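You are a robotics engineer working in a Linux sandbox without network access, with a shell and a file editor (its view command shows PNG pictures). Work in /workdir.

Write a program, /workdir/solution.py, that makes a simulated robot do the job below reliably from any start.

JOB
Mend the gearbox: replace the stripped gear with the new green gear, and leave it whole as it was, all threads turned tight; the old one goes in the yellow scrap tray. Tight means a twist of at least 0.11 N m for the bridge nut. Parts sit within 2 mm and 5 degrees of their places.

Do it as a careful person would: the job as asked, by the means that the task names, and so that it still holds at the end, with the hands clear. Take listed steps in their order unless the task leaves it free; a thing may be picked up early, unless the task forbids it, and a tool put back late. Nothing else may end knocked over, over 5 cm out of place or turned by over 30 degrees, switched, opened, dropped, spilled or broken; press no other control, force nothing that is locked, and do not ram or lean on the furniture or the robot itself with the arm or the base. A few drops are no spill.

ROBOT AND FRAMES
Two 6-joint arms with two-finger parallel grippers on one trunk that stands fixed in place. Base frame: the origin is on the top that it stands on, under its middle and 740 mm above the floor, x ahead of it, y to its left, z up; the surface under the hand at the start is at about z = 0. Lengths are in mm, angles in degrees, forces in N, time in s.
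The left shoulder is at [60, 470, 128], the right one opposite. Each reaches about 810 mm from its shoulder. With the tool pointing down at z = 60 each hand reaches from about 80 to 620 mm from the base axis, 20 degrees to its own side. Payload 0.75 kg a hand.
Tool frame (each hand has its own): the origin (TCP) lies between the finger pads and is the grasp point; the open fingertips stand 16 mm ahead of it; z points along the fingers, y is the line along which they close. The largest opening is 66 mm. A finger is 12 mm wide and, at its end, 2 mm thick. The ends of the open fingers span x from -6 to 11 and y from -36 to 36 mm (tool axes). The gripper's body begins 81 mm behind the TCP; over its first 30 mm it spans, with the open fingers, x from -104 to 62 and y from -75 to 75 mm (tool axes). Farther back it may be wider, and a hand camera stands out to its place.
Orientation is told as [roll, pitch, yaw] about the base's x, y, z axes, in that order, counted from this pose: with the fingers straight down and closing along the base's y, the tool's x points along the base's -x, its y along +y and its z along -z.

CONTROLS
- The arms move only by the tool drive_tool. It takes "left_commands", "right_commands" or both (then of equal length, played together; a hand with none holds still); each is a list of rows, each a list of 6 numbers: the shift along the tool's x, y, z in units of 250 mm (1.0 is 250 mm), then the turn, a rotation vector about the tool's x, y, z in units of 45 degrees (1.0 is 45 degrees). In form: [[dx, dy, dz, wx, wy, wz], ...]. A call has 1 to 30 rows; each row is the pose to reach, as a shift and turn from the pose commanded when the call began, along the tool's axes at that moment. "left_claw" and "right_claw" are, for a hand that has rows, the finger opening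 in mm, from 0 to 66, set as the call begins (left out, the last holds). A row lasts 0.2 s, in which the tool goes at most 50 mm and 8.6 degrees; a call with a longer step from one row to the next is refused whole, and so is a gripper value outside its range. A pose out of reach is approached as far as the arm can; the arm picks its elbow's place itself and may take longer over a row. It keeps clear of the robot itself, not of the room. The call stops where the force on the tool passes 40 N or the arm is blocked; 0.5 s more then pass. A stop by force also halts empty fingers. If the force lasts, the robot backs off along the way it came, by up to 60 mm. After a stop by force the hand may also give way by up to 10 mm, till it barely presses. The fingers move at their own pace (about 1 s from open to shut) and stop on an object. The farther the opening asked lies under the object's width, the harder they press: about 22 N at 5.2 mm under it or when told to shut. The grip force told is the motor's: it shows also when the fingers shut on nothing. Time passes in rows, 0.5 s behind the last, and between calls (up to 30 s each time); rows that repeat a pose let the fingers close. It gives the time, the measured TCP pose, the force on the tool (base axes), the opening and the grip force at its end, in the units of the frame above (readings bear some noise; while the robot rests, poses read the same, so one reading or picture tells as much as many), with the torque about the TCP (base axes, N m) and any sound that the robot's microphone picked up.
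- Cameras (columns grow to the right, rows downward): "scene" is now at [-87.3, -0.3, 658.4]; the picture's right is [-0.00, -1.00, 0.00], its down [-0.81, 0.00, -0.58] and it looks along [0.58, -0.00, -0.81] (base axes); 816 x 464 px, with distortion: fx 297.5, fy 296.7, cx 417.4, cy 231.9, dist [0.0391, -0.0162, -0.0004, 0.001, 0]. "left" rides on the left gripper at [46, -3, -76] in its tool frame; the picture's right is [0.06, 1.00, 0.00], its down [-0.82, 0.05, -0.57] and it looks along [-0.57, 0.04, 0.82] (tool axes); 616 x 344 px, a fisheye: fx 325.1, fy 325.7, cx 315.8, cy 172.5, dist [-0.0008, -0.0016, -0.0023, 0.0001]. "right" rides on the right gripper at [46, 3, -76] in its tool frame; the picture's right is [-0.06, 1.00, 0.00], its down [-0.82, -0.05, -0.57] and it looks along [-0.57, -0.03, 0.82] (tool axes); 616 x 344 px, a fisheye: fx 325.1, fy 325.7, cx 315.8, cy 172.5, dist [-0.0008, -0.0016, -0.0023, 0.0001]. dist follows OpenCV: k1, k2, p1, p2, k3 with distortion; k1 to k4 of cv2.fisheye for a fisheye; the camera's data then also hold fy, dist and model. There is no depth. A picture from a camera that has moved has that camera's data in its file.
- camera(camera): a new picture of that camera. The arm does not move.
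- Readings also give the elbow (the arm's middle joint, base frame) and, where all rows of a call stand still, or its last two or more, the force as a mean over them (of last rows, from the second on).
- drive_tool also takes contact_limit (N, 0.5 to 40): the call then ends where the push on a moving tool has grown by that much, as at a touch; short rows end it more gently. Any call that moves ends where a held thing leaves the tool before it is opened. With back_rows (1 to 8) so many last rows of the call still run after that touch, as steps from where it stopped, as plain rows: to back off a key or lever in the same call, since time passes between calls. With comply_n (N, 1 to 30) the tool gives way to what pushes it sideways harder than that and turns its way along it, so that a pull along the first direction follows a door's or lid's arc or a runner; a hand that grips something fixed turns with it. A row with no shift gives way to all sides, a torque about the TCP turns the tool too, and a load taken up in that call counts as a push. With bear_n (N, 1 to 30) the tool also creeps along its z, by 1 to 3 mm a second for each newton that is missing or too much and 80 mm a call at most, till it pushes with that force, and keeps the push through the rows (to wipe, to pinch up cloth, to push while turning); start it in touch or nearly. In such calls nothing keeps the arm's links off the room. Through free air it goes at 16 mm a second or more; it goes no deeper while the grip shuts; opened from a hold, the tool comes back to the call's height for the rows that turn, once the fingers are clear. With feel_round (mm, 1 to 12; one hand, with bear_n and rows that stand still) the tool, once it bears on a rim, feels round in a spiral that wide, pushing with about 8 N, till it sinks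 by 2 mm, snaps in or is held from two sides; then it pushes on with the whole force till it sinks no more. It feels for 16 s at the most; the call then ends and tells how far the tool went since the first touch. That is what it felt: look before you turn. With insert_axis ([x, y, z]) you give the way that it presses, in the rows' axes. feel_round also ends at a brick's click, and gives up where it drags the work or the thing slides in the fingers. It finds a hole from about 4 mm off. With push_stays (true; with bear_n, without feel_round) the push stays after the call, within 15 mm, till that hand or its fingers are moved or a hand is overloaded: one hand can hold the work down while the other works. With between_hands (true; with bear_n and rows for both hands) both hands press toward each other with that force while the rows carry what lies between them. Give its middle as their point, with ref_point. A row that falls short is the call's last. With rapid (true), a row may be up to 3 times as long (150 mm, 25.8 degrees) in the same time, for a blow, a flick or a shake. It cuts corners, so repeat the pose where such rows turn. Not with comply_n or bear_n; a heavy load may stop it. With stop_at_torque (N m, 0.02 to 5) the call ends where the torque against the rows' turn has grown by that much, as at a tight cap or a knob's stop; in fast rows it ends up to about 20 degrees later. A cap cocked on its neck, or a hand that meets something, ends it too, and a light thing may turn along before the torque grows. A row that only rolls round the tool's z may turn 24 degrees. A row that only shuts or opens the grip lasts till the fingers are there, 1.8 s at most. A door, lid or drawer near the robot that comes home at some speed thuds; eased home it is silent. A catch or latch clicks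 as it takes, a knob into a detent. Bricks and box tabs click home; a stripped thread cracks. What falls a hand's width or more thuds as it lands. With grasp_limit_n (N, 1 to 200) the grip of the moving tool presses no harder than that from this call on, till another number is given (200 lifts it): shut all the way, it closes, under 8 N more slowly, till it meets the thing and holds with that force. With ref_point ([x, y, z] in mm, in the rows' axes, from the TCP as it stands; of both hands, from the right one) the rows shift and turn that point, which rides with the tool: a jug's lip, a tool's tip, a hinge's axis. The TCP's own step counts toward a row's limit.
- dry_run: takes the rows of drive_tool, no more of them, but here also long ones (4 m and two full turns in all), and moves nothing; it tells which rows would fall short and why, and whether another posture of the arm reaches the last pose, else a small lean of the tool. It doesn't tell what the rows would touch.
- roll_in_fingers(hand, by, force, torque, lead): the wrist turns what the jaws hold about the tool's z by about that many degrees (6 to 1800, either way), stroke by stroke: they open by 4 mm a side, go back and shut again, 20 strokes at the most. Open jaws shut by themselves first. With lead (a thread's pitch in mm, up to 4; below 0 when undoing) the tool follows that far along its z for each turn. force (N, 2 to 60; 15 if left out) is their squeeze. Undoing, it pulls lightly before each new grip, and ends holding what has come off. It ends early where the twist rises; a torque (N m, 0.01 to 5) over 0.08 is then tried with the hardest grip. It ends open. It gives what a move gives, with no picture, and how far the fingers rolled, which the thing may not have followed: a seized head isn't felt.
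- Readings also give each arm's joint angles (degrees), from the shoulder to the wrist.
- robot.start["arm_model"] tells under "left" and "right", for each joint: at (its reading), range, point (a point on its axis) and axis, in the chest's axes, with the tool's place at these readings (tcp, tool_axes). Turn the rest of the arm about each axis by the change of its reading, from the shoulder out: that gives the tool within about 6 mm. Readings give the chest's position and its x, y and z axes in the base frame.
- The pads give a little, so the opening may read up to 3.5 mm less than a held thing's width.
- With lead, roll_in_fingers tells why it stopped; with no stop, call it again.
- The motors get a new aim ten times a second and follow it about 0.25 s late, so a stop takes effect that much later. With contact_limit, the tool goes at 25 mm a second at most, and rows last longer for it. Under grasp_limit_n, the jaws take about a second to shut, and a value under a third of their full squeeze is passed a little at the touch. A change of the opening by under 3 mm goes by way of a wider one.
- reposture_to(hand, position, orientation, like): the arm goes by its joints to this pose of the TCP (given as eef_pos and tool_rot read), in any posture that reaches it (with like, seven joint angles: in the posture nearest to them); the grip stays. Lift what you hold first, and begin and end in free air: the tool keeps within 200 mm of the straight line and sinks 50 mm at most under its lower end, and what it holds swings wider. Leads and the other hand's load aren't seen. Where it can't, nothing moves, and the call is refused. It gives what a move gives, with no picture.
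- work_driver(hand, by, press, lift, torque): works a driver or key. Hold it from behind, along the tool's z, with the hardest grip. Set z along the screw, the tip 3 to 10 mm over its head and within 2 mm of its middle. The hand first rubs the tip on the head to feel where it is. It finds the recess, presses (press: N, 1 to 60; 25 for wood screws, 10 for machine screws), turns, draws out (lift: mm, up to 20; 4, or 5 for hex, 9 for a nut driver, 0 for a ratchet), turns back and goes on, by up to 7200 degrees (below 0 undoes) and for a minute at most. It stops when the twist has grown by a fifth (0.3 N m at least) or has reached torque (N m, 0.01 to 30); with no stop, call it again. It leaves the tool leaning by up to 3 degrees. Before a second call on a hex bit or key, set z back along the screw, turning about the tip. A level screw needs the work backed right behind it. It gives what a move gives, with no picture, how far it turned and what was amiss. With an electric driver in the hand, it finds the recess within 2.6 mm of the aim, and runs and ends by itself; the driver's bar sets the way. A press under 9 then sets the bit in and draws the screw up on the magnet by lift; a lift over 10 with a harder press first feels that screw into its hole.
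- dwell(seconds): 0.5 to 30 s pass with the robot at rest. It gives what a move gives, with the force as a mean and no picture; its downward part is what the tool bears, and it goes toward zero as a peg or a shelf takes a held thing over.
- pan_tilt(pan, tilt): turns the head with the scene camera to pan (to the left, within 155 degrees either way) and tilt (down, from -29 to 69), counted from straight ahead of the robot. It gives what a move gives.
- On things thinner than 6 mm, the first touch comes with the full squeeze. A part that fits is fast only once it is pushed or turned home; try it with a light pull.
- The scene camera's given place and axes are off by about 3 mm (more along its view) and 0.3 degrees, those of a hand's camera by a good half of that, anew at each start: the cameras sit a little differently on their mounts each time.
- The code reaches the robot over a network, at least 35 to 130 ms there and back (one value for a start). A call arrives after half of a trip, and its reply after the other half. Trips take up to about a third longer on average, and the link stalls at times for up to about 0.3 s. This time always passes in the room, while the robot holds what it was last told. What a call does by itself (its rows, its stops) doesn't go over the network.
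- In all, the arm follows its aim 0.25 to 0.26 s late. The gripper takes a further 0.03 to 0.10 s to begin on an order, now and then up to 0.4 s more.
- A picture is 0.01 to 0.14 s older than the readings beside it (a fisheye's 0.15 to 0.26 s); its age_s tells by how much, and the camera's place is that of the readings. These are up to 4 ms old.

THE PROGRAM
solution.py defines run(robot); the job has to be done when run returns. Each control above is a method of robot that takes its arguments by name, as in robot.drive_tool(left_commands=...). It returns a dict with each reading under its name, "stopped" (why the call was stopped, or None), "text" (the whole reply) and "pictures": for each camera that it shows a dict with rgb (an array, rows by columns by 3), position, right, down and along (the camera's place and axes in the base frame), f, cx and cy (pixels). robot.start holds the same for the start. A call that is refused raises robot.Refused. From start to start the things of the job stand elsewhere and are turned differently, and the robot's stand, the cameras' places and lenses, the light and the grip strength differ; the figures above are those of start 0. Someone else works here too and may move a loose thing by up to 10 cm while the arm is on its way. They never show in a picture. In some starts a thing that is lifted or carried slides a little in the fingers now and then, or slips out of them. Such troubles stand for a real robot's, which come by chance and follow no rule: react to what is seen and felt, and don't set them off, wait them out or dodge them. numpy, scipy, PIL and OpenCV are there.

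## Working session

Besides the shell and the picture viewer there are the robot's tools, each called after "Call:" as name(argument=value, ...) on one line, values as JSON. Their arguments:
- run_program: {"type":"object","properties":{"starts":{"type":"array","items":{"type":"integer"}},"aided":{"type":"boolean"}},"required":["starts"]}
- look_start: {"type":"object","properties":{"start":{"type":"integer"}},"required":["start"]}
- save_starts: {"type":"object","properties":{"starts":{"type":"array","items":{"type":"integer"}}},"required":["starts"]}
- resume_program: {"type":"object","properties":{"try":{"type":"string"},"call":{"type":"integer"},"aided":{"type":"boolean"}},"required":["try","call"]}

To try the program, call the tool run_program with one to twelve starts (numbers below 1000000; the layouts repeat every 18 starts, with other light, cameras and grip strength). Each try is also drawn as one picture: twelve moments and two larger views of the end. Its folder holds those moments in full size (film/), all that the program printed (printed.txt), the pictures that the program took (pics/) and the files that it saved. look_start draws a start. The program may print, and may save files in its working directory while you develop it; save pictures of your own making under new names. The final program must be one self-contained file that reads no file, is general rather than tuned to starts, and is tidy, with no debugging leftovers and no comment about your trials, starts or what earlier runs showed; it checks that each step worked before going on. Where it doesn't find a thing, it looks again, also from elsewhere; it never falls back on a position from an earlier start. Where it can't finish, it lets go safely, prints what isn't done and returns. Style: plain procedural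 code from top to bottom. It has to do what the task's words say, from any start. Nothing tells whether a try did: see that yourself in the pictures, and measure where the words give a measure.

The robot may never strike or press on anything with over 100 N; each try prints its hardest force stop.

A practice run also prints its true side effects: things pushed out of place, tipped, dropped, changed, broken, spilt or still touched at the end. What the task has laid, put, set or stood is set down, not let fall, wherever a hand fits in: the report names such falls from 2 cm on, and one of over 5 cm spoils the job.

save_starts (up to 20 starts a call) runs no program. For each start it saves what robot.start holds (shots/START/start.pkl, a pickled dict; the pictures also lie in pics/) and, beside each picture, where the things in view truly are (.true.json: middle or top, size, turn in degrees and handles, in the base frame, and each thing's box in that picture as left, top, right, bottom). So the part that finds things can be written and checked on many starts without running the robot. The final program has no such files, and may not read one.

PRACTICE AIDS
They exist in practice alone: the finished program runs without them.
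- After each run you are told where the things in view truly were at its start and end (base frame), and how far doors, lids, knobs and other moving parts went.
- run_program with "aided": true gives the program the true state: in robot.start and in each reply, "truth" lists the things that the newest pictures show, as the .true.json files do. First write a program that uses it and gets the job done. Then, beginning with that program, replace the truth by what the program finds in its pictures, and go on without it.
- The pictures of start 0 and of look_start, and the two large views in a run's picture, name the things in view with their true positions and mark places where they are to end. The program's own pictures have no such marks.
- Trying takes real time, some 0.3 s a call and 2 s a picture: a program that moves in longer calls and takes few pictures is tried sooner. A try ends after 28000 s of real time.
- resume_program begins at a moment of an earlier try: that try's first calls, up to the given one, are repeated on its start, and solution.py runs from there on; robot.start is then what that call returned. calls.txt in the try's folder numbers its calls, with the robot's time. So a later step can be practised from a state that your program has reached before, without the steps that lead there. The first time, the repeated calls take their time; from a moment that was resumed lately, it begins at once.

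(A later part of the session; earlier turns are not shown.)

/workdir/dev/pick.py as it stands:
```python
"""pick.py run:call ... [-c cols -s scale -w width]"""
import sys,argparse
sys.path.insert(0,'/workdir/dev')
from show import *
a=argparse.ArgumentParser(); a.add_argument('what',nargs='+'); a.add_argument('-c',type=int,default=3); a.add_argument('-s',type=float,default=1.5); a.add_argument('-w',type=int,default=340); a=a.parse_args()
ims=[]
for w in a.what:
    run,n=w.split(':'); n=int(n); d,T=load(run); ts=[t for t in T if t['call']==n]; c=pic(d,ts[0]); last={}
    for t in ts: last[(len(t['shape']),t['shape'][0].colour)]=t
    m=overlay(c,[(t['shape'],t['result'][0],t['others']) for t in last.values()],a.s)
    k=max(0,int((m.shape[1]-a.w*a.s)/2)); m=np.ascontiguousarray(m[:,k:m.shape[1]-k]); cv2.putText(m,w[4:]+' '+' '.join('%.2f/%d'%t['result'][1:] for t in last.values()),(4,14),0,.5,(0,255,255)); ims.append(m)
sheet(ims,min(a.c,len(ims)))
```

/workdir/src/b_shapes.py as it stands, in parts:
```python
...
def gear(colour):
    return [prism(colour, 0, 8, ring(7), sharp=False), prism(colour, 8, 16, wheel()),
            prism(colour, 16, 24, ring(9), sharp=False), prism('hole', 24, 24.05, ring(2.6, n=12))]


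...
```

Call:
run_program(starts=[4,5,6,7,13,14,17,26], aided=true)

```text
start 4: the program ran to its end; ended at 902 s after 625 calls; force stops 0; side effects: none; picture: runs/025_start4/film.png
truly, at the start (base frame, mm): blue gear middle [350.0, -13.0, 62.0], turned -90.0 degrees; green gear middle [299.0, -324.0, 30.0], turned -90.0 degrees; white gear middle [350.0, -82.0, 77.0], turned -90.0 degrees; bearing bridge middle [350.0, -40.0, 88.0], turned -90.0 degrees; bridge nut middle [350.0, 50.0, 91.0], turned -90.0 degrees; bridge nut middle [350.0, -130.0, 91.0], turned -90.0 degrees; output pulley middle [350.0, -82.0, 99.0], turned -90.0 degrees; stripped gear middle [350.0, -47.0, 66.0], turned -90.0 degrees; yellow scrap tray top [435.0, 175.0, 22.0], turned -90.0 degrees; motor pinion middle [350.0, 22.0, 59.0], turned to 0.0 degrees (shut 0.0, open 360.0); gearbox frame middle [350.0, -40.0, 56.0], turned -90.0 degrees; yellow scrap tray middle [435.0, 175.0, 29.0], turned -90.0 degrees; cream project board middle [365.0, -40.0, 16.0], turned -90.0 degrees; gearbox leaflet middle [635.0, -40.0, 133.0], turned -90.0 degrees
truly, at the end (base frame, mm): blue gear middle [351.0, -13.0, 62.0], turned -90.0 degrees; green gear middle [351.0, -47.0, 66.0], turned -91.0 degrees; white gear middle [351.0, -82.0, 77.0], turned -90.0 degrees; bearing bridge middle [351.0, -40.0, 88.0], turned -90.0 degrees; bridge nut middle [351.0, 50.0, 91.0], turned 36.0 degrees; bridge nut middle [351.0, -130.0, 91.0], turned 60.0 degrees; output pulley middle [351.0, -82.0, 99.0], turned -90.0 degrees; stripped gear middle [434.0, 171.0, 34.0], turned -151.0 degrees; yellow scrap tray top [435.0, 175.0, 22.0], turned -90.0 degrees; yellow scrap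 tray middle [435.0, 175.0, 29.0], turned -90.0 degrees; gearbox frame middle [351.0, -40.0, 56.0], turned -90.0 degrees; motor pinion middle [351.0, 21.0, 59.0], turned to -0.0 degrees (shut 0.0, open 360.0); cream project board middle [365.0, -40.0, 16.0], turned -90.0 degrees
truly, parts that move: motor pinion turns from 0 (shut) to 360 (open) degrees: 0 at the start, 0 to 0 on the way, -0 at the end
Setback: the old gear does not show in the tray
Setback: the right hand cannot get at the old gear
Setback: the right hand cannot get at the old gear
Setback: the right hand cannot get at the old gear
Not done: g old gear
time 902 calls 625

start 5: the program ran to its end; ended at 1021 s after 716 calls; force stops 0; side effects: none; picture: runs/025_start5/film.png
truly, at the start (base frame, mm): blue gear middle [250.0, -13.0, 62.0], turned -90.0 degrees; green gear middle [304.0, -261.0, 30.0], turned 135.0 degrees; white gear middle [250.0, -82.0, 77.0], turned -90.0 degrees; bearing bridge middle [250.0, -40.0, 88.0], turned -90.0 degrees; bridge nut middle [250.0, 50.0, 91.0], turned -90.0 degrees; bridge nut middle [250.0, -130.0, 91.0], turned -90.0 degrees; output pulley middle [250.0, -82.0, 99.0], turned -90.0 degrees; stripped gear middle [250.0, -47.0, 66.0], turned -90.0 degrees; yellow scrap tray top [335.0, 175.0, 22.0], turned -90.0 degrees; yellow scrap tray middle [335.0, 175.0, 29.0], turned -90.0 degrees; gearbox frame middle [250.0, -40.0, 56.0], turned -90.0 degrees; motor pinion middle [250.0, 22.0, 59.0], turned to 0.0 degrees (shut 0.0, open 360.0); cream project board middle [265.0, -40.0, 16.0], turned -90.0 degrees; gearbox leaflet middle [542.0, -57.0, 133.0], turned -91.0 degrees
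truly, at the end (base frame, mm): blue gear middle [250.0, -12.0, 62.0], turned -91.0 degrees; green gear middle [250.0, -47.0, 66.0], turned 134.0 degrees; white gear middle [250.0, -81.0, 77.0], turned -81.0 degrees; bearing bridge middle [250.0, -39.0, 88.0], turned -91.0 degrees; bridge nut middle [251.0, 50.0, 91.0], turned 37.0 degrees; bridge nut middle [250.0, -130.0, 91.0], turned 37.0 degrees; output pulley middle [250.0, -81.0, 99.0], turned -81.0 degrees; stripped gear middle [335.0, 174.0, 34.0], turned -135.0 degrees; yellow scrap tray top [335.0, 175.0, 22.0], turned -90.0 degrees; yellow scrap tray middle [335.0, 175.0, 29.0], turned -90.0 degrees; motor pinion middle [250.0, 22.0, 59.0], turned to -0.0 degrees (shut 0.0, open 360.0); gearbox frame middle [250.0, -40.0, 56.0], turned -90.0 degrees; cream project board middle [265.0, -40.0, 16.0], turned -90.0 degrees; gearbox leaflet middle [542.0, -57.0, 133.0], turned -91.0 degrees
truly, parts that move: motor pinion turns from 0 (shut) to 360 (open) degrees: 0 at the start, 0 to 0 on the way, -0 at the end
Setback: the left nut slipped out of the fingers
Setback: the left hand was stopped: stopped in row 2 (left hand): the held thing left the tool; the commanded pose is now the measured one
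Setback: the old gear does not show in the tray
Setback: the right hand cannot get at the old gear
Setback: the right hand cannot get at the old gear
Setback: the right hand cannot get at the old gear
Not done: g old gear
time 1021 calls 716

start 6: the program ran to its end; ended at 435 s after 309 calls; force stops 0; side effects: none; picture: runs/025_start6/film.png
truly, at the start (base frame, mm): blue gear middle [350.0, -13.0, 62.0], turned -90.0 degrees; green gear middle [249.0, -15.0, 30.0], turned 3.0 degrees; white gear middle [350.0, -82.0, 77.0], turned -90.0 degrees; bearing bridge middle [350.0, -40.0, 88.0], turned -90.0 degrees; bridge nut middle [350.0, 50.0, 91.0], turned -90.0 degrees; bridge nut middle [350.0, -130.0, 91.0], turned -90.0 degrees; output pulley middle [350.0, -82.0, 99.0], turned -90.0 degrees; stripped gear middle [350.0, -47.0, 66.0], turned -90.0 degrees; yellow scrap tray top [435.0, 175.0, 22.0], turned -90.0 degrees; gearbox frame middle [350.0, -40.0, 56.0], turned -90.0 degrees; motor pinion middle [350.0, 22.0, 59.0], turned to -0.0 degrees (shut 0.0, open 360.0); yellow scrap tray middle [435.0, 175.0, 29.0], turned -90.0 degrees; cream project board middle [365.0, -40.0, 16.0], turned -90.0 degrees; gearbox leaflet middle [640.0, -50.0, 133.0], turned -90.0 degrees
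truly, at the end (base frame, mm): blue gear middle [350.0, -12.0, 62.0], turned -90.0 degrees; green gear middle [291.0, -61.0, 30.0], turned 65.0 degrees; white gear middle [439.0, -121.0, 42.0], turned -91.0 degrees; bearing bridge middle [439.0, -78.0, 44.0], turned -91.0 degrees; bridge nut middle [262.0, 101.0, 24.0], turned 85.0 degrees; bridge nut middle [265.0, -179.0, 24.0], turned 87.0 degrees; output pulley middle [439.0, -117.0, 63.0], turned -91.0 degrees; stripped gear middle [266.0, -105.0, 30.0], turned -129.0 degrees; yellow scrap tray top [435.0, 175.0, 22.0], turned -90.0 degrees; yellow scrap tray middle [435.0, 175.0, 29.0], turned -90.0 degrees; gearbox frame middle [350.0, -40.0, 56.0], turned -90.0 degrees; motor pinion middle [350.0, 22.0, 59.0], turned to -0.0 degrees (shut 0.0, open 360.0); cream project board middle [365.0, -40.0, 16.0], turned -90.0 degrees
truly, parts that move: motor pinion turns from 0 (shut) to 360 (open) degrees: -0 at the start, -0 to -0 on the way, -0 at the end
Setback: the right hand cannot get at the new gear
Setback: the left hand cannot get at the new gear
Setback: the left hand cannot get at the new gear
Setback: the left hand cannot get at the new gear
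Not done: g new gear, g bridge, g right nut, g left nut, g old gear
time 435 calls 309

start 7: the program ran to its end; ended at 962 s after 686 calls; force stops 0; side effects: none; picture: runs/025_start7/film.png
truly, at the start (base frame, mm): blue gear middle [350.0, 37.0, 62.0], turned -90.0 degrees; green gear middle [386.0, -231.0, 30.0], turned -22.0 degrees; white gear middle [350.0, -31.0, 77.0], turned -90.0 degrees; bearing bridge middle [350.0, 10.0, 88.0], turned -90.0 degrees; bridge nut middle [350.0, 100.0, 91.0], turned -90.0 degrees; bridge nut middle [350.0, -80.0, 91.0], turned -90.0 degrees; output pulley middle [350.0, -31.0, 99.0], turned -90.0 degrees; stripped gear middle [350.0, 3.0, 66.0], turned -90.0 degrees; yellow scrap tray top [435.0, 225.0, 22.0], turned -90.0 degrees; motor pinion middle [350.0, 72.0, 59.0], turned to 0.0 degrees (shut 0.0, open 360.0); gearbox frame middle [350.0, 10.0, 56.0], turned -90.0 degrees; yellow scrap tray middle [435.0, 225.0, 29.0], turned -90.0 degrees; cream project board middle [365.0, 10.0, 16.0], turned -90.0 degrees; gearbox leaflet middle [635.0, 10.0, 133.0], turned -90.0 degrees
truly, at the end (base frame, mm): blue gear middle [351.0, 37.0, 62.0], turned -90.0 degrees; green gear middle [350.0, 3.0, 66.0], turned -15.0 degrees; white gear middle [350.0, -32.0, 77.0], turned -91.0 degrees; bearing bridge middle [351.0, 10.0, 88.0], turned -90.0 degrees; bridge nut middle [351.0, 100.0, 91.0], turned 45.0 degrees; bridge nut middle [350.0, -80.0, 91.0], turned 54.0 degrees; output pulley middle [350.0, -32.0, 99.0], turned -91.0 degrees; stripped gear middle [434.0, 221.0, 34.0], turned -151.0 degrees; yellow scrap tray top [435.0, 225.0, 22.0], turned -90.0 degrees; yellow scrap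 tray middle [435.0, 225.0, 29.0], turned -90.0 degrees; motor pinion middle [350.0, 71.0, 59.0], turned to -0.0 degrees (shut 0.0, open 360.0); gearbox frame middle [350.0, 10.0, 56.0], turned -90.0 degrees; cream project board middle [365.0, 10.0, 16.0], turned -90.0 degrees
truly, parts that move: motor pinion turns from 0 (shut) to 360 (open) degrees: 0 at the start, 0 to 0 on the way, -0 at the end
Setback: the old gear does not show in the tray
Setback: the right hand cannot get at the old gear
Setback: the right hand cannot get at the old gear
Setback: the right hand cannot get at the old gear
Not done: g old gear
time 962 calls 686

start 13: the program ran to its end; ended at 859 s after 620 calls; force stops 0; side effects: none; picture: runs/025_start13/film.png
truly, at the start (base frame, mm): blue gear middle [250.0, 37.0, 62.0], turned -90.0 degrees; green gear middle [162.0, -163.0, 30.0], turned -29.0 degrees; white gear middle [250.0, -32.0, 77.0], turned -90.0 degrees; bearing bridge middle [250.0, 10.0, 88.0], turned -90.0 degrees; bridge nut middle [250.0, 100.0, 91.0], turned -90.0 degrees; bridge nut middle [250.0, -80.0, 91.0], turned -90.0 degrees; output pulley middle [250.0, -32.0, 99.0], turned -90.0 degrees; stripped gear middle [250.0, 3.0, 66.0], turned -90.0 degrees; yellow scrap tray top [244.0, 198.0, 22.0], turned -158.0 degrees; gearbox frame middle [250.0, 10.0, 56.0], turned -90.0 degrees; motor pinion middle [250.0, 72.0, 59.0], turned to 0.0 degrees (shut 0.0, open 360.0); cream project board middle [265.0, 10.0, 16.0], turned -90.0 degrees; gearbox leaflet middle [537.0, 26.0, 133.0], turned -89.0 degrees; yellow scrap tray middle [244.0, 198.0, 29.0], turned -158.0 degrees
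truly, at the end (base frame, mm): blue gear middle [250.0, 38.0, 62.0], turned -90.0 degrees; green gear middle [250.0, 3.0, 66.0], turned -45.0 degrees; white gear middle [250.0, -31.0, 77.0], turned -79.0 degrees; bearing bridge middle [250.0, 11.0, 88.0], turned -90.0 degrees; bridge nut middle [250.0, 100.0, 91.0], turned 38.0 degrees; bridge nut middle [250.0, -80.0, 91.0], turned 54.0 degrees; output pulley middle [250.0, -31.0, 99.0], turned -79.0 degrees; stripped gear middle [242.0, 194.0, 34.0], turned -135.0 degrees; yellow scrap tray top [244.0, 198.0, 22.0], turned -158.0 degrees; yellow scrap tray middle [244.0, 198.0, 29.0], turned -158.0 degrees; motor pinion middle [250.0, 72.0, 59.0], turned to -0.0 degrees (shut 0.0, open 360.0); gearbox frame middle [250.0, 10.0, 56.0], turned -90.0 degrees; cream project board middle [265.0, 10.0, 16.0], turned -90.0 degrees; gearbox leaflet middle [537.0, 26.0, 133.0], turned -89.0 degrees
truly, parts that move: motor pinion turns from 0 (shut) to 360 (open) degrees: 0 at the start, 0 to 0 on the way, -0 at the end
time 859 calls 620

start 14: the program ran to its end; ended at 775 s after 576 calls; force stops 0; side effects: none; picture: runs/025_start14/film.png
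truly, at the start (base frame, mm): blue gear middle [300.0, -63.0, 62.0], turned -90.0 degrees; green gear middle [390.0, -192.0, 30.0], turned -91.0 degrees; white gear middle [300.0, -132.0, 77.0], turned -90.0 degrees; bearing bridge middle [300.0, -90.0, 88.0], turned -90.0 degrees; bridge nut middle [300.0, 0.0, 91.0], turned -90.0 degrees; bridge nut middle [300.0, -180.0, 91.0], turned -90.0 degrees; output pulley middle [300.0, -132.0, 99.0], turned -90.0 degrees; stripped gear middle [300.0, -97.0, 66.0], turned -90.0 degrees; yellow scrap tray top [385.0, 125.0, 22.0], turned -90.0 degrees; motor pinion middle [300.0, -28.0, 59.0], turned to 0.0 degrees (shut 0.0, open 360.0); yellow scrap tray middle [385.0, 125.0, 29.0], turned -90.0 degrees; gearbox frame middle [300.0, -90.0, 56.0], turned -90.0 degrees; cream project board middle [315.0, -90.0, 16.0], turned -90.0 degrees; gearbox leaflet middle [588.0, -107.0, 133.0], turned -90.0 degrees
truly, at the end (base frame, mm): blue gear middle [300.0, -62.0, 62.0], turned -90.0 degrees; green gear middle [300.0, -97.0, 66.0], turned -120.0 degrees; white gear middle [301.0, -131.0, 77.0], turned -90.0 degrees; bearing bridge middle [300.0, -89.0, 88.0], turned -90.0 degrees; bridge nut middle [366.0, -23.0, 27.0], turned -42.0 degrees; bridge nut middle [300.0, -180.0, 91.0], turned -21.0 degrees; output pulley middle [301.0, -131.0, 99.0], turned -90.0 degrees; stripped gear middle [393.0, -10.0, 30.0], turned -32.0 degrees; yellow scrap tray top [385.0, 125.0, 22.0], turned -90.0 degrees; yellow scrap tray middle [385.0, 125.0, 29.0], turned -90.0 degrees; gearbox frame middle [300.0, -90.0, 56.0], turned -90.0 degrees; cream project board middle [315.0, -90.0, 16.0], turned -90.0 degrees; motor pinion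 middle [300.0, -28.0, 59.0], turned to -0.0 degrees (shut 0.0, open 360.0); gearbox leaflet middle [588.0, -107.0, 133.0], turned -90.0 degrees
truly, parts that move: motor pinion turns from 0 (shut) to 360 (open) degrees: 0 at the start, 0 to 0 on the way, -0 at the end
Setback: the fingers did not get hold of the left nut
Setback: the fingers did not get hold of the left nut
Setback: the fingers did not get hold of the left nut
Setback: the fingers did not get hold of the left nut
Not done: g left nut, g old gear
time 775 calls 576

start 17: the program ran to its end; ended at 925 s after 634 calls; force stops 0; side effects: none; picture: runs/025_start17/film.png
truly, at the start (base frame, mm): blue gear middle [350.0, -63.0, 62.0], turned -90.0 degrees; green gear middle [333.0, -327.0, 30.0], turned -94.0 degrees; white gear middle [350.0, -131.0, 77.0], turned -90.0 degrees; bearing bridge middle [350.0, -90.0, 88.0], turned -90.0 degrees; bridge nut middle [350.0, 0.0, 91.0], turned -90.0 degrees; bridge nut middle [350.0, -180.0, 91.0], turned -90.0 degrees; output pulley middle [350.0, -131.0, 99.0], turned -90.0 degrees; stripped gear middle [350.0, -97.0, 66.0], turned -90.0 degrees; yellow scrap tray top [435.0, 125.0, 22.0], turned -90.0 degrees; motor pinion middle [350.0, -28.0, 59.0], turned to 0.0 degrees (shut 0.0, open 360.0); gearbox frame middle [350.0, -90.0, 56.0], turned -90.0 degrees; yellow scrap tray middle [435.0, 125.0, 29.0], turned -90.0 degrees; cream project board middle [365.0, -90.0, 16.0], turned -90.0 degrees; gearbox leaflet middle [635.0, -90.0, 133.0], turned -90.0 degrees
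truly, at the end (base frame, mm): blue gear middle [350.0, -62.0, 62.0], turned -90.0 degrees; green gear middle [350.0, -97.0, 66.0], turned -90.0 degrees; white gear middle [350.0, -131.0, 77.0], turned -3.0 degrees; bearing bridge middle [350.0, -89.0, 88.0], turned -90.0 degrees; bridge nut middle [350.0, 1.0, 91.0], turned 36.0 degrees; bridge nut middle [350.0, -179.0, 91.0], turned -8.0 degrees; output pulley middle [350.0, -131.0, 99.0], turned -3.0 degrees; stripped gear middle [434.0, 124.0, 34.0], turned -121.0 degrees; yellow scrap tray top [435.0, 125.0, 22.0], turned -90.0 degrees; gearbox frame middle [350.0, -89.0, 56.0], turned -90.0 degrees; yellow scrap tray middle [435.0, 125.0, 29.0], turned -90.0 degrees; cream project board middle [365.0, -90.0, 16.0], turned -90.0 degrees; motor pinion middle [350.0, -28.0, 59.0], turned to -0.0 degrees (shut 0.0, open 360.0)
truly, parts that move: motor pinion turns from 0 (shut) to 360 (open) degrees: 0 at the start, 0 to 0 on the way, -0 at the end
Setback: the old gear does not show in the tray
Setback: the right hand cannot get at the old gear
Setback: the right hand cannot get at the old gear
Setback: the right hand cannot get at the old gear
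Not done: g old gear
time 925 calls 634

start 26: the program ran to its end; ended at 837 s after 635 calls; force stops 0; side effects: none; picture: runs/025_start26/film.png
truly, at the start (base frame, mm): blue gear middle [300.0, 37.0, 62.0], turned -90.0 degrees; green gear middle [162.0, -185.0, 30.0], turned -125.0 degrees; white gear middle [300.0, -32.0, 77.0], turned -90.0 degrees; bearing bridge middle [300.0, 10.0, 88.0], turned -90.0 degrees; bridge nut middle [300.0, 100.0, 91.0], turned -90.0 degrees; bridge nut middle [300.0, -80.0, 91.0], turned -90.0 degrees; output pulley middle [300.0, -32.0, 99.0], turned -90.0 degrees; stripped gear middle [300.0, 3.0, 66.0], turned -90.0 degrees; yellow scrap tray top [297.0, 191.0, 22.0], turned 78.0 degrees; gearbox frame middle [300.0, 10.0, 56.0], turned -90.0 degrees; motor pinion middle [300.0, 72.0, 59.0], turned to 0.0 degrees (shut 0.0, open 360.0); cream project board middle [315.0, 10.0, 16.0], turned -90.0 degrees; yellow scrap tray middle [297.0, 191.0, 29.0], turned 78.0 degrees; gearbox leaflet middle [585.0, 10.0, 133.0], turned -90.0 degrees
truly, at the end (base frame, mm): blue gear middle [300.0, 37.0, 62.0], turned -90.0 degrees; green gear middle [300.0, 3.0, 66.0], turned -120.0 degrees; white gear middle [300.0, -32.0, 77.0], turned -91.0 degrees; bearing bridge middle [300.0, 10.0, 88.0], turned -90.0 degrees; bridge nut middle [131.0, 121.0, 9.0], turned 4.0 degrees; bridge nut middle [300.0, -80.0, 92.0], turned -55.0 degrees; output pulley middle [300.0, -32.0, 99.0], turned -91.0 degrees; stripped gear middle [211.0, -10.0, 30.0], turned -90.0 degrees; yellow scrap tray top [297.0, 191.0, 22.0], turned 78.0 degrees; yellow scrap tray middle [297.0, 191.0, 29.0], turned 78.0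 degrees; motor pinion middle [300.0, 71.0, 59.0], turned to 0.0 degrees (shut 0.0, open 360.0); gearbox frame middle [300.0, 10.0, 56.0], turned -90.0 degrees; cream project board middle [315.0, 10.0, 16.0], turned -90.0 degrees
truly, parts that move: motor pinion turns from 0 (shut) to 360 (open) degrees: 0 at the start, 0 to 0 on the way, 0 at the end
Setback: the fingers did not get hold of the left nut
Setback: the fingers did not get hold of the left nut
Setback: the fingers did not get hold of the left nut
Setback: the fingers did not get hold of the left nut
Not done: g left nut, g old gear
time 837 calls 635
```

```bash
cd /workdir; cat > dev/tn.sh <<'E'
#!/bin/bash
# tn.sh run from to : compact trace
awk -v a=$2 -v b=$3 '$1>=a && $1<=b' /workdir/runs/$1/trace.txt | grep -v -E "^ *[0-9]+ +[0-9]+s +(${X:-settle|fingers|touch.*held|> steady|> bring_near|MARK})" | sed -E 's/ +/ /g; s/\[ /[/g; s/Mz [-0-9.]+ //; s/^ //; s/ [0-9]+s / /; s/ tilt\[[-0-9. ]+\]//; s/(blue|white) gear[^;]*;?//g; s/(output pulley|gearbox frame|cream project board|gearbox leaflet|motor pinion)[^;]*;?//g' | cut -c1-${W:-170}
E
chmod +x dev/tn.sh; for s in 5 14 26; do echo == $s; grep -n -E "SETBACK|REPLY|STEP" runs/025_start$s/trace.txt | sed -E 's/ +/ /g' | cut -c1-170 | grep -v "torque grew" | tail -16; done
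```

```text
== 5
93: 106 171s STEP 1 take_off left nut
123: 138 207s STEP 2 take_off right nut
210: 244 371s STEP 3 take_off bridge
236: 269 410s STEP 4 take_off old gear
262: 294 439s STEP 5 fit_gear new gear
297: 330 484s STEP 6 fit_bridge bridge
376: 414 576s STEP 7 screw_on right nut
480: 544 767s STEP 8 screw_on left nut
583: 674 954s STEP 9 scrap old gear
616: 709 1008s SETBACK the old gear does not show in the tray
617: 709 1008s STEP 9 scrap old gear
627: 716 1021s SETBACK the right hand cannot get at the old gear
628: 716 1021s STEP 9 scrap old gear
634: 716 1021s SETBACK the right hand cannot get at the old gear
635: 716 1021s STEP 9 scrap old gear
641: 716 1021s SETBACK the right hand cannot get at the old gear
== 14
4: 3 6s STEP 0 bring_near new gear
6: 4 7s STEP 1 take_off left nut
97: 112 166s STEP 2 take_off right nut
187: 224 329s STEP 3 take_off bridge
212: 251 366s STEP 4 take_off old gear
238: 276 396s STEP 5 fit_gear new gear
273: 310 435s STEP 6 fit_bridge bridge
319: 360 486s STEP 7 screw_on right nut
407: 458 633s STEP 8 screw_on left nut
460: 512 690s SETBACK the fingers did not get hold of the left nut
461: 512 690s STEP 8 screw_on left nut
477: 530 712s SETBACK the fingers did not get hold of the left nut
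478: 530 712s STEP 8 screw_on left nut
492: 549 736s SETBACK the fingers did not get hold of the left nut
493: 549 736s STEP 8 screw_on left nut
507: 569 760s SETBACK the fingers did not get hold of the left nut
== 26
4: 3 6s STEP 0 bring_near new gear
6: 4 7s STEP 1 take_off left nut
97: 124 177s STEP 2 take_off right nut
203: 262 376s STEP 3 take_off bridge
228: 291 416s STEP 4 take_off old gear
254: 316 442s STEP 5 fit_gear new gear
289: 349 480s STEP 6 fit_bridge bridge
336: 394 525s STEP 7 screw_on right nut
417: 490 656s STEP 8 screw_on left nut
492: 580 760s SETBACK the fingers did not get hold of the left nut
493: 580 760s STEP 8 screw_on left nut
508: 594 779s SETBACK the fingers did not get hold of the left nut
509: 594 779s STEP 8 screw_on left nut
523: 608 798s SETBACK the fingers did not get hold of the left nut
524: 608 798s STEP 8 screw_on left nut
538: 628 823s SETBACK the fingers did not get hold of the left nut
```

```bash
cd /workdir && W=150 dev/tn.sh 025_start14 458 515; echo; W=150 dev/tn.sh 025_start26 470 582
```

```text
458 STEP 8 screw_on left nut
458 > pick left left nut
459 touch [1.2 84.2 112.8] yaw -90.5 F[-0.4 0.2 -2.9] w 41.9
462 travel left 34.0 -> [-82.5 132.8 93.4] yaw -90.0 F[0.8 -0.5 2.4] w 33.8
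463 TRUE bridge nut [0, -90, 91] y-21 t0
463 locate left left nut 35.0 -> True 0.75/39 [-102.6 139.2 18.1][-0.2 0.5 178.7]
465 travel left 34.0 -> [-99.9 136.1 90.9] yaw -91.1 F[2.1 -5.2 0. ] w 33.8
466 TRUE bridge nut [-87, 140, 24] y5 t0
466 locate left left nut 35.0 -> True 0.68/36 [-103. 138.7 18. ][-0.2 0.6 178.6]
470 locate left left nut 15.0 -> True 0.71/36 [-100.9 140. 17.8][-0.2 0.6 178. ]
474 locate left left nut 8.0 -> True 0.72/42 [-99.3 140.9 17.5][-0.2 0.6 178.9]
477 take left left nut -> [-100.5 140.9 38.5] yaw -91.3 F[-0.4 -1.7 0.6] w 18.9 held [-99.3 140.9 17.5][-0.2 0.6 178.9]
479 TRUE bridge nut [-88, 143, 48] y6 t4
479 inspect left -> True 0.91/29 off [0.3 -1.3 -0.1 -0.3 0.1 -0. ]
482 travel right 42.0 -> [-0.3 -116.6 134.8] yaw 90.2 F[0.4 0.7 1.9] w 41.5
483 TRUE bridge nut [-88, 142, 50] y6 t4; bridge nut [0, -90, 91] y-21 t0
483 sight right -> True 0.71/145 err [-8.2 2.4 -2. -1.3 -1.5 6.2]
487 TRUE bridge nut [-88, 142, 51] y6 t4
487 sight right -> True 0.74/120 err [-8.9 5.4 -1. -0.4 -1.5 6.5]
490 touch [3.1 -89.1 71.6] yaw 89.4 F[-0.9 0.3 12.8] w 41.5
493 travel left -> [0.2 91.6 132.3] yaw -90.2 F[0.5 0.1 0.6] w 18.9 held [0.5 90.4 111.3][0. 0.4 179.8]
494 TRUE bridge nut [12, 92, 118] y8 t4
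494 inspect left -> False 0.41/11 0.41/11 off [0.3 -1.3 -0.1 -0.3 0.1 -0. ]
494 sight left -> True 0.59/55 0.60/56 err [4.4 12.2 0.1 0.3 -0.2 2.5]
496 TRUE bridge nut [0, 88, 112] y4 t1; bridge nut [0, -90, 91] y-21 t0
496 inspect left -> True 0.71/22 off [0.1 -1.3 -0.3 -0.2 0.1 -0. ]
496 sight left -> True 0.58/94 err [4.2 12.2 0.4 0.2 -0.3 2.3]
500 > feel_in left 95.3 6.0
501 lower left 89.3 0.0 0.0 0.0 -> 91.60 [2. 91.9 112.3] yaw -89.8 F[1.4 -2.1 1.5] w 18.9 held [2.2 90.6 91.6][0.1 -0.2 -179.8]
502 lower left 86.0 -> 91.00 [2.3 91.5 111.7] yaw -89.8 F[1.2 -2.3 8.8] w 18.9 held [2.6 90.2 91. ][0.4 -0.2 -179.8]
503 let_go left 26.5 -> [1.3 92.4 109.8] yaw -89.8 F[-0.1 -1.1 -0.6] w 26.7
506 TRUE bridge nut [6, 82, 94] y33 t90
506 sight left -> True 0.50/119 err [4.6 12.6 0.3 0.3 -0.3 2.3]
512 SETBACK the fingers did not get hold of the left nut
512 STEP 8 screw_on left nut
512 > come_over left 26.5

476 stroke right right nut -1.0 20.0 -> [-0.4 -89.9 107.1] yaw -90.7 F[-0.9 -1. -0.1] w 18.6
483 REPLY ['stopped in row 3 (right hand): the torque grew by the amount asked; the commanded pose is now the measured one']
483 stroke right right nut -1.0 10.5 -> stopp [0.6 -89.5 107.2] yaw -161.6 F[-0.5 -0.4 0.8] w 17.6
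484 spin -2.5 [0.6 -89.6 107.2] yaw -162.3 F[-0.7 -1.3 -0.2] w 17.6
485 spin -2.5 [0.3 -89.5 107.2] yaw -164.8 F[-1.1 -1.2 0. ] w 17.6
486 spin -2.5 [0.2 -89.4 107.2] yaw -167.1 F[0.4 -3. 0.2] w 17.6
487 spin -2.5 [0.2 -89.5 107.2] yaw -169.8 F[-1. -2.7 0.1] w 17.6
490 STEP 8 screw_on left nut
490 > pick left left nut
491 touch [3.5 85.3 112.9] yaw -90.2 F[-0.8 0. -3.1] w 41.6
494 travel left 34.0 -> [-102.7 136.7 90.3] yaw -90.7 F[0.8 -0.8 2.3] w 33.8
495 TRUE  green gear [0, -7, 66] y-120 t0;  bearing bridge [-1, 0, 95] y-89 t4; bridge nut [0, -90, 92] y-54 t0;  
495 locate left left nut 35.0 -> True 0.70/40 [-106. 133.7 18.6][0. 0.2 179.5]
499 TRUE bridge nut [-106, 140, 24] y68 t0
499 locate left left nut 15.0 -> True 0.81/46 [-105.7 135.1 19.5][0. 0.2 180. ]
504 locate left left nut 8.0 -> True 0.70/39 [-106. 136. 19.9][0. 0.1 179.5]
507 take left left nut -> [-105.5 135.6 40.6] yaw -90.6 F[0.5 -0.6 -0.7] w 17.6 held [-106. 136. 19.9][0. 0.1 179.5]
509 TRUE bridge nut [-108, 142, 47] y68 t0
509 inspect left -> True 1.00/28 off [0.1 -0.6 -0.6 -0.2 0.1 0. ]
512 travel right 42.0 -> [0.6 -115.9 136.9] yaw 90.8 F[0.6 0.3 1.9] w 41.6
513 TRUE bridge nut [-107, 141, 49] y68 t0; bridge nut [0, -90, 92] y-54 t0
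513 sight right -> True 0.74/164 err [0.1 2. -1.5 -1.7 -3.6 3.4]
518 TRUE bridge nut [-107, 140, 49] y68 t0
518 sight right -> True 0.76/112 err [-2.2 3.2 -2.9 -1.5 -3.4 3.6]
521 touch [3.5 -88. 72.7] yaw 89.4 F[-1.1 0.2 11.8] w 41.6
524 travel left -> [-0.8 89.6 128.5] yaw -90.1 F[-0.3 -0.7 1.4] w 17.6 held [-0.7 89.1 108.1][0.3 0.1 179.9]
525 TRUE bridge nut [-2, 94, 112] y68 t0
525 inspect left -> True 0.58/14 off [0.2 -0.6 -0.9 -0.2 0.1 0.1]
525 sight left -> True 0.50/69 0.53/76 err [3.9 5.4 3.5 0. 0.3 2. ]
528 TRUE bridge nut [1, 91, 105] y67 t2; bridge nut [0, -90, 92] y-54 t0
528 inspect left -> True 0.57/16 off [0.1 -0.5 -1.1 -0. 0.1 0.1]
528 sight left -> True 0.32/29 0.40/36 0.39/35 0.17/26 0.21/32 0.25/30 0.44/53 err [8.7 5.1 -6.4 0.7 2.3 -0.2]
532 > feel_in left 95.3 6.0
533 lower left 89.3 0.0 0.0 0.0 -> 91.90 [-0.4 89.4 111.8] yaw -89.6 F[0.3 -0.6 1.8] w 17.6 held [-0.3 88.7 91.9][0.2 -0.4 -179.7]
534 lower left 86.0 -> 90.00 [-0.3 89.3 109.9] yaw -89.6 F[-0.4 -0.7 9.7] w 17.6 held [-0.1 88.6 90. ][0.3 -0.7 -179.7]
535 let_go left 26.5 -> [-0.5 89.8 109.2] yaw -89.6 F[-0.6 1.9 -0.9] w 26.5
537 TRUE bridge nut [-3, 87, 104] y70 t4
537 sight left -> True 0.20/50 0.52/162 0.55/172 0.55/171 0.55/171 0.45/75 0.50/90 err [9. 10.9 -1.4 -2.2 2.7 1. ]
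547 REPLY ['stopped in row 15 (left hand): the torque grew by the amount asked; the commanded pose is now the measured one']
547 stroke left left nut -1.0 20.0 -> stopp [-10.1 93.4 110.3] yaw 178.8 F[0.7 0. 0.8] w 19.2
548 spin -2.5 [-9.9 93.5 110.4] yaw 177.5 F[-1.4 0.3 1.5] w 19.2
549 spin -2.5 [-10.1 93.9 110.4] yaw 174.7 F[-0.7 0.9 0.7] w 19.2
550 spin -2.5 [-10.4 94.1 110.7] yaw 172.2 F[-1.5 3.4 0.6] w 19.2
551 spin -2.5 [-10.6 94.2 110.7] yaw 169.7 F[-0.9 1.5 0.8] w 19.2
552 spin -2.5 [-10.8 94.3 110.6] yaw 167.2 F[-1.9 2.2 4.4] w 19.2
553 spin -2.5 [-10.8 94.6 110.3] yaw 165.1 F[-2.1 3.6 5.5] w 19.2
554 spin -2.5 [-11.1 95. 110.3] yaw 162.2 F[-3.3 4. 2.8] w 19.2
555 spin -2.5 [-11.3 95.5 110.5] yaw 159.9 F[-3.8 4.5 3.3] w 19.2
557 touch [6. -83.9 114.8] yaw 89.4 F[-0.4 0.4 -2.8] w 41.6
560 travel right 42.0 -> [0.3 -116.4 139.7] yaw 90.9 F[3.7 3.5 -0.6] w 41.6
561 TRUE  bearing bridge [0, 0, 88] y-90 t0; bridge nut [-12, 91, 94] y-140 t90; bridge nut [0, -90, 92] y-55 t0; 
561 sight right -> True 0.72/169 err [-0.3 2.8 -2.7 -1.7 -3.7 3.2]
567 sight right -> True 0.77/117 err [-2.6 3.6 -3. -1.5 -3.6 3.5]
569 touch [2.3 -88.6 72.7] yaw 89.8 F[-1.7 -1.8 13.4] w 41.6
580 SETBACK the fingers did not get hold of the left nut
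580 STEP 8 screw_on left nut
580 > come_over left 26.5
```

```bash
cd /workdir && grep -n SETBACK runs/025_start5/trace.txt | head -2; W=170 dev/tn.sh 025_start5 70 138; echo;  W=170 dev/tn.sh 025_start6 0 12; W=170 dev/tn.sh 025_start6 255 309
```

```text
87: 105  170s  SETBACK the left nut slipped out of the fingers
92: 106  171s  SETBACK the left hand was stopped: stopped in row 2 (left hand): the held thing left the tool; the commanded pose is now the measured one
74 stroke left left nut 1.0 -> [0.3 89.9 110.5] yaw 83.8 F[-0.1 0. -1. ] w 18.7
82 stroke left left nut 1.0 -> [-0.4 89.8 111.4] yaw 83.6 F[-1.2 3.2 -0.1] w 17.6
90 stroke left left nut 1.0 -> [-0.3 90.7 111.3] yaw 83.4 F[-0.9 1. 0. ] w 18.6
98 stroke left left nut 1.0 -> [-0.4 90.1 110.6] yaw 83.8 F[-0.6 -0.4 0.8] w 18.7
99 take left left nut -> [-0.4 90.1 110.6] yaw 84.1 F[0.1 0.4 0.4] w 18.7 held [0. 90. 90.][0. 0. -180.]
101 TRUE bridge nut [-1, 90, 100] y78 t0; stripped gear [0, -8, 66] y-90 t0
101 sight left -> True 0.82/53 err [5. 11. 1.3 1.3 3. 1.9]
102 > set_down left
105 SETBACK the left nut slipped out of the fingers
105 STEP 1 take_off left nut
105 > search left left nut
106 REPLY ['stopped in row 2 (left hand): the held thing left the tool; the commanded pose is now the measured one']
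106 SETBACK the left hand was stopped: stopped in row 2 (left hand): the held thing left the tool; the commanded pose is now the measured one
106 STEP 1 take_off left nut
106 > search left left nut
110 travel left 66.0 -> [-115.9 242.3 165.2] yaw -74.6 F[0.8 -4. 0.1] w 66.0
111 TRUE bridge nut [-89, 141, 24] y62 t0
111 locate left left nut 35.0 -> True 0.96/50 [-85.4 139.5 17.6][0. 0. 0.1]
111 > pick left left nut
113 travel left 34.0 -> [-85.4 140.1 78.8] yaw -90.0 F[0.6 -1.9 2.9] w 34.1
114 TRUE bridge nut [0, -90, 91] y-90 t0
114 locate left left nut 35.0 -> True 0.80/44 [-88.9 140.4 18. ][-0.1 0. -179.7]
119 locate left left nut 15.0 -> True 0.95/54 [-89. 140.4 18.4][0. 0. -179.5]
122 locate left left nut 8.0 -> True 0.93/52 [-89.8 140.7 18.2][0.1 0. -179. ]
124 take left left nut -> [-89.2 140.2 39. ] yaw -88.8 F[1.2 -1.9 -0.1] w 17.6 held [-89.8 140.7 18.2][0.1 0. -179. ]
126 TRUE bridge nut [-90, 142, 48] y71 t1
126 inspect left -> True 1.00/28 off [0.1 0.3 -0.1 0.2 -0.2 0.3]
126 > set_down left
129 travel left -> [-89.4 139.4 68.5] yaw -89.8 F[-1. 2.1 -0.7] w 17.6 held [-89.3 139.6 47.6][-0.2 0.2 179.9]
130 TRUE bridge nut [-90, 139, 54] y70 t0
130 inspect left -> True 1.00/28 off [0.1 0.3 -0.1 0.2 -0.2 0.2]
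135 let_go left 30.6 -> [-87.8 140.3 37.6] yaw -89.3 F[0.8 -0.5 -1.2] w 30.6
137 TRUE bridge nut [-88, 140, 24] y71 t0; bridge nut [0, -90, 91] y-90 t0
137 locate left left nut 35.0 -> True 0.91/48 [-87.5 139.2 18. ][0.2 -0.2 -179.9]
138 STEP 2 take_off right nut

0 > rest left
2 travel left -> [-101.6 368.8 200.4] yaw -0.1 F[2.1 -1.4 1.6] w 65.9
3 STEP 0 bring_near new gear
4 STEP 1 take_off left nut
6 travel right 66.0 -> [-0.5 -90.5 168.6] yaw 89.9 F[0.1 0.5 0.8] w 65.9
7 TRUE  green gear [-101, 25, 30] y3 t0;  bearing bridge [0, 0, 88] y-90 t0; bridge nut [0, 90, 91] y-90 t0; bridge nut [0, -90, 91] y-90 t0;  stripped gear [0, -7, 66] y
7 sight right -> True 0.90/381 0.89/377 0.90/379 err [3.9 -1.3 2. 0.7 2.7 0.2]
9 travel right 42.0 -> [0.1 -116.8 135.9] yaw 89.7 F[1.2 -1.1 1.2] w 41.9
10 sight right -> True 0.99/272 err [9.1 1. 6.9 2.3 1.4 0.3]
255 let_go right 38.6 -> [88. -49.7 51.5] yaw -90.5 F[-2.3 -1.6 -0.9] w 38.4
257 TRUE  bearing bridge [89, -38, 44] y-91 t11; 
257 locate right bridge 35.0 -> True 0.84/118 [89.9 -40.8 38.9][-10.8 0. -0.7]
258 STEP 4 take_off old gear
258 > pull_off right old gear 98.0
258 > come_over right 66.0
261 travel right 66.0 -> [0.6 -10.1 105. ] yaw -90.2 F[3.8 4.5 -0.1] w 65.9
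262 TRUE  
262 sight right -> True 0.81/123 err [5.4 -2.5 1.8 -0.4 2.4 -0.2]
265 sight right -> True 0.78/119 err [5.3 -2.5 1.7 -0.4 2.4 -0.3]
272 take right old gear -> [-0.8 -9.2 74.8] yaw -90.2 F[0.5 1.5 1.5] w 49.6 held [0. -7.1 54. ][0. 0. 0.]
274 TRUE  stripped gear [-1, -9, 107] y-91 t0
274 inspect right -> True 0.66/107 off [0.1 1.2 0.1 0.5 -0.2 0.9]
274 sight right -> True 0.69/57 err [5.9 -2.5 1.6 -0.4 2.3 -0.1]
274 > set_down right
277 travel right -> [-86.1 -59.7 70.4] yaw -104.2 F[0.4 1. 2.4] w 49.6 held [-85.4 -57.5 49.9][0.1 -0.4 -15.2]
278 TRUE stripped gear [-84, -59, 61] y-106 t1
278 inspect right -> True 0.76/166 off [0. 1.1 -0.1 0.3 -0.2 1.1]
283 let_go right 62.6 -> [-88.3 -62.7 37.9] yaw -104.0 F[0.5 2.5 -2. ] w 62.4
285 TRUE stripped gear [-86, -61, 30] y-106 t0
285 locate right old gear 35.0 -> True 0.74/203 [-85.8 -58.7 19.3][0.5 0. -15.5]
286 STEP 5 fit_gear new gear
286 > pick right new gear
289 travel right 66.0 -> [-104.8 18.8 81.3] yaw -89.9 F[-1.7 -4.3 -0.8] w 65.6
290 TRUE green gear [-59, -21, 30] y66 t2; stripped gear [-84, -65, 30] y-129 t0
290 locate right new gear 35.0 -> False 0.00/0 [-103. 23. 18.][0. 0. 0.]
290 > search right new gear
294 travel right 66.0 -> [-145.8 -73. 167.4] yaw 66.4 F[2.7 6.2 -0.1] w 65.6
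295 TRUE green gear [-59, -21, 30] y65 t2
295 locate right new gear 35.0 -> False 0.00/0 [-103. 23. 18.][0. 0. 0.]
295 locate right new gear 25.0 -> False 0.00/0 0.37/39 [-103. 23. 18.][0. 0. 0.]
295 > rest left
296 touch [1.3 90.1 93.9] yaw -89.7 F[-0.5 -0.3 -3.8] w 42.2
299 travel left -> [-101.2 367.3 203.2] yaw 0.1 F[0. -0.2 2.1] w 42.2
299 > rest right
302 travel right -> [-107.9 -290.9 200.5] yaw -0.3 F[2.1 1.9 1.9] w 65.6
303 TRUE 
303 > rest left
305 travel right 66.0 -> [-111.9 -114.1 164.9] yaw 60.0 F[0.4 0.6 0.8] w 65.6
306 locate right new gear 35.0 -> False 0.03/4 [-103. 23. 18.][0. 0. 0.]
306 locate right new gear 25.0 -> True 0.03/4 0.57/68 [-55.9 -21.6 17.7][0. -0.1 6.5]
306 SETBACK the right hand cannot get at the new gear
306 STEP 5 fit_gear new gear
306 > rest left
306 > rest right
309 travel right -> [-108. -291.4 201.4] yaw 0.1 F[1.1 1.2 2. ] w 65.6
309 > pick left new gear
309 SETBACK the left hand cannot get at the new gear
309 STEP 5 fit_gear new gear
309 > rest left
309 > rest right
309 > pick left new gear
309 SETBACK the left hand cannot get at the new gear
309 STEP 5 fit_gear new gear
309 > rest left
309 > rest right
309 > pick left new gear
309 SETBACK the left hand cannot get at the new gear
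309 > clear_away
309 > rest left
309 > rest right
```

```bash
cd /workdir && for s in 14 26 17; do echo == $s; awk '/STEP 6/{p=1} p' runs/025_start$s/trace.txt | grep -E "STEP|TRUE.*bearing|pulley_rise|lower right (76|73)" | sed -E 's/ +/ /g; s/TRUE.*(bearing bridge[^;]*).*/\1/; s/ tilt.*held/ held/' | cut -c1-110 | head -24; done; python3 dev/pick.py 025_start14:494 025_start14:496 025_start26:525 025_start26:513 025_start26:528 025_start14:483 -c 3 -s 1.6 -w 330
```

```text
== 14
 310 435s STEP 6 fit_bridge bridge
 329 451s bearing bridge [-87, -20, 68] y-90 t11
 333 456s bearing bridge [-3, 1, 141] y-90 t0
 338 460s bearing bridge [-1, -1, 130] y-90 t1
 347 470s bearing bridge [-1, 0, 105] y-90 t1
 354 480s lower right 76.0 -> 80.12 [ 1.8 -11.7 94.8] held [ 1.5 -0.4 80.1][ 0.1 -0.2 0.3]
 359 484s bearing bridge [0, 1, 88] y-90 t0
 359 484s pulley_rise right -> 0.1 0.78/29 0.78/28 0.32/12
 360 486s STEP 7 screw_on right nut
 458 633s STEP 8 screw_on left nut
 512 690s STEP 8 screw_on left nut
 530 712s STEP 8 screw_on left nut
 549 736s STEP 8 screw_on left nut
== 26
 349 480s STEP 6 fit_bridge bridge
 368 496s bearing bridge [91, -39, 65] y-90 t12
 372 500s bearing bridge [0, -2, 140] y-90 t1
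 374 501s bearing bridge [0, -1, 132] y-90 t1
 384 513s bearing bridge [0, 0, 106] y-90 t1
 388 520s lower right 76.0 -> 87.71 [ 0.3 -11.3 100.4] held [ 0.5 0.8 87.7][ 0.3 -0.1 0.3]
 393 524s bearing bridge [-1, 0, 95] y-89 t5
 393 524s pulley_rise right -> 0.2 0.83/29 1.00/35 0.29/10
 394 525s STEP 7 screw_on right nut
 490 656s STEP 8 screw_on left nut
 495 663s bearing bridge [-1, 0, 95] y-89 t4
 561 738s bearing bridge [0, 0, 88] y-90 t0
 580 760s STEP 8 screw_on left nut
 594 779s STEP 8 screw_on left nut
 608 798s STEP 8 screw_on left nut
== 17
 304 465s STEP 6 fit_bridge bridge
 323 482s bearing bridge [87, -39, 65] y-90 t11
 327 486s bearing bridge [3, 0, 142] y-90 t1
 331 489s bearing bridge [1, 0, 130] y-90 t1
 339 499s bearing bridge [1, 0, 106] y-90 t1
 346 510s lower right 76.0 -> 82.56 [ 0. -12.2 93.4] held [-0.3 1.2 82.6][ 0.1 -0.2 0.2]
 351 514s bearing bridge [1, 1, 88] y-90 t0
 351 514s pulley_rise right -> 0.1 0.89/31 0.89/31 0.24/9
 352 515s STEP 7 screw_on right nut
 382 550s bearing bridge [0, 0, 88] y-90 t0
 454 672s STEP 8 screw_on left nut
 459 678s bearing bridge [0, 1, 88] y-90 t0
 569 839s STEP 9 scrap old gear
 597 876s STEP 9 scrap old gear
 634 925s STEP 9 scrap old gear
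 634 925s STEP 9 scrap old gear
```

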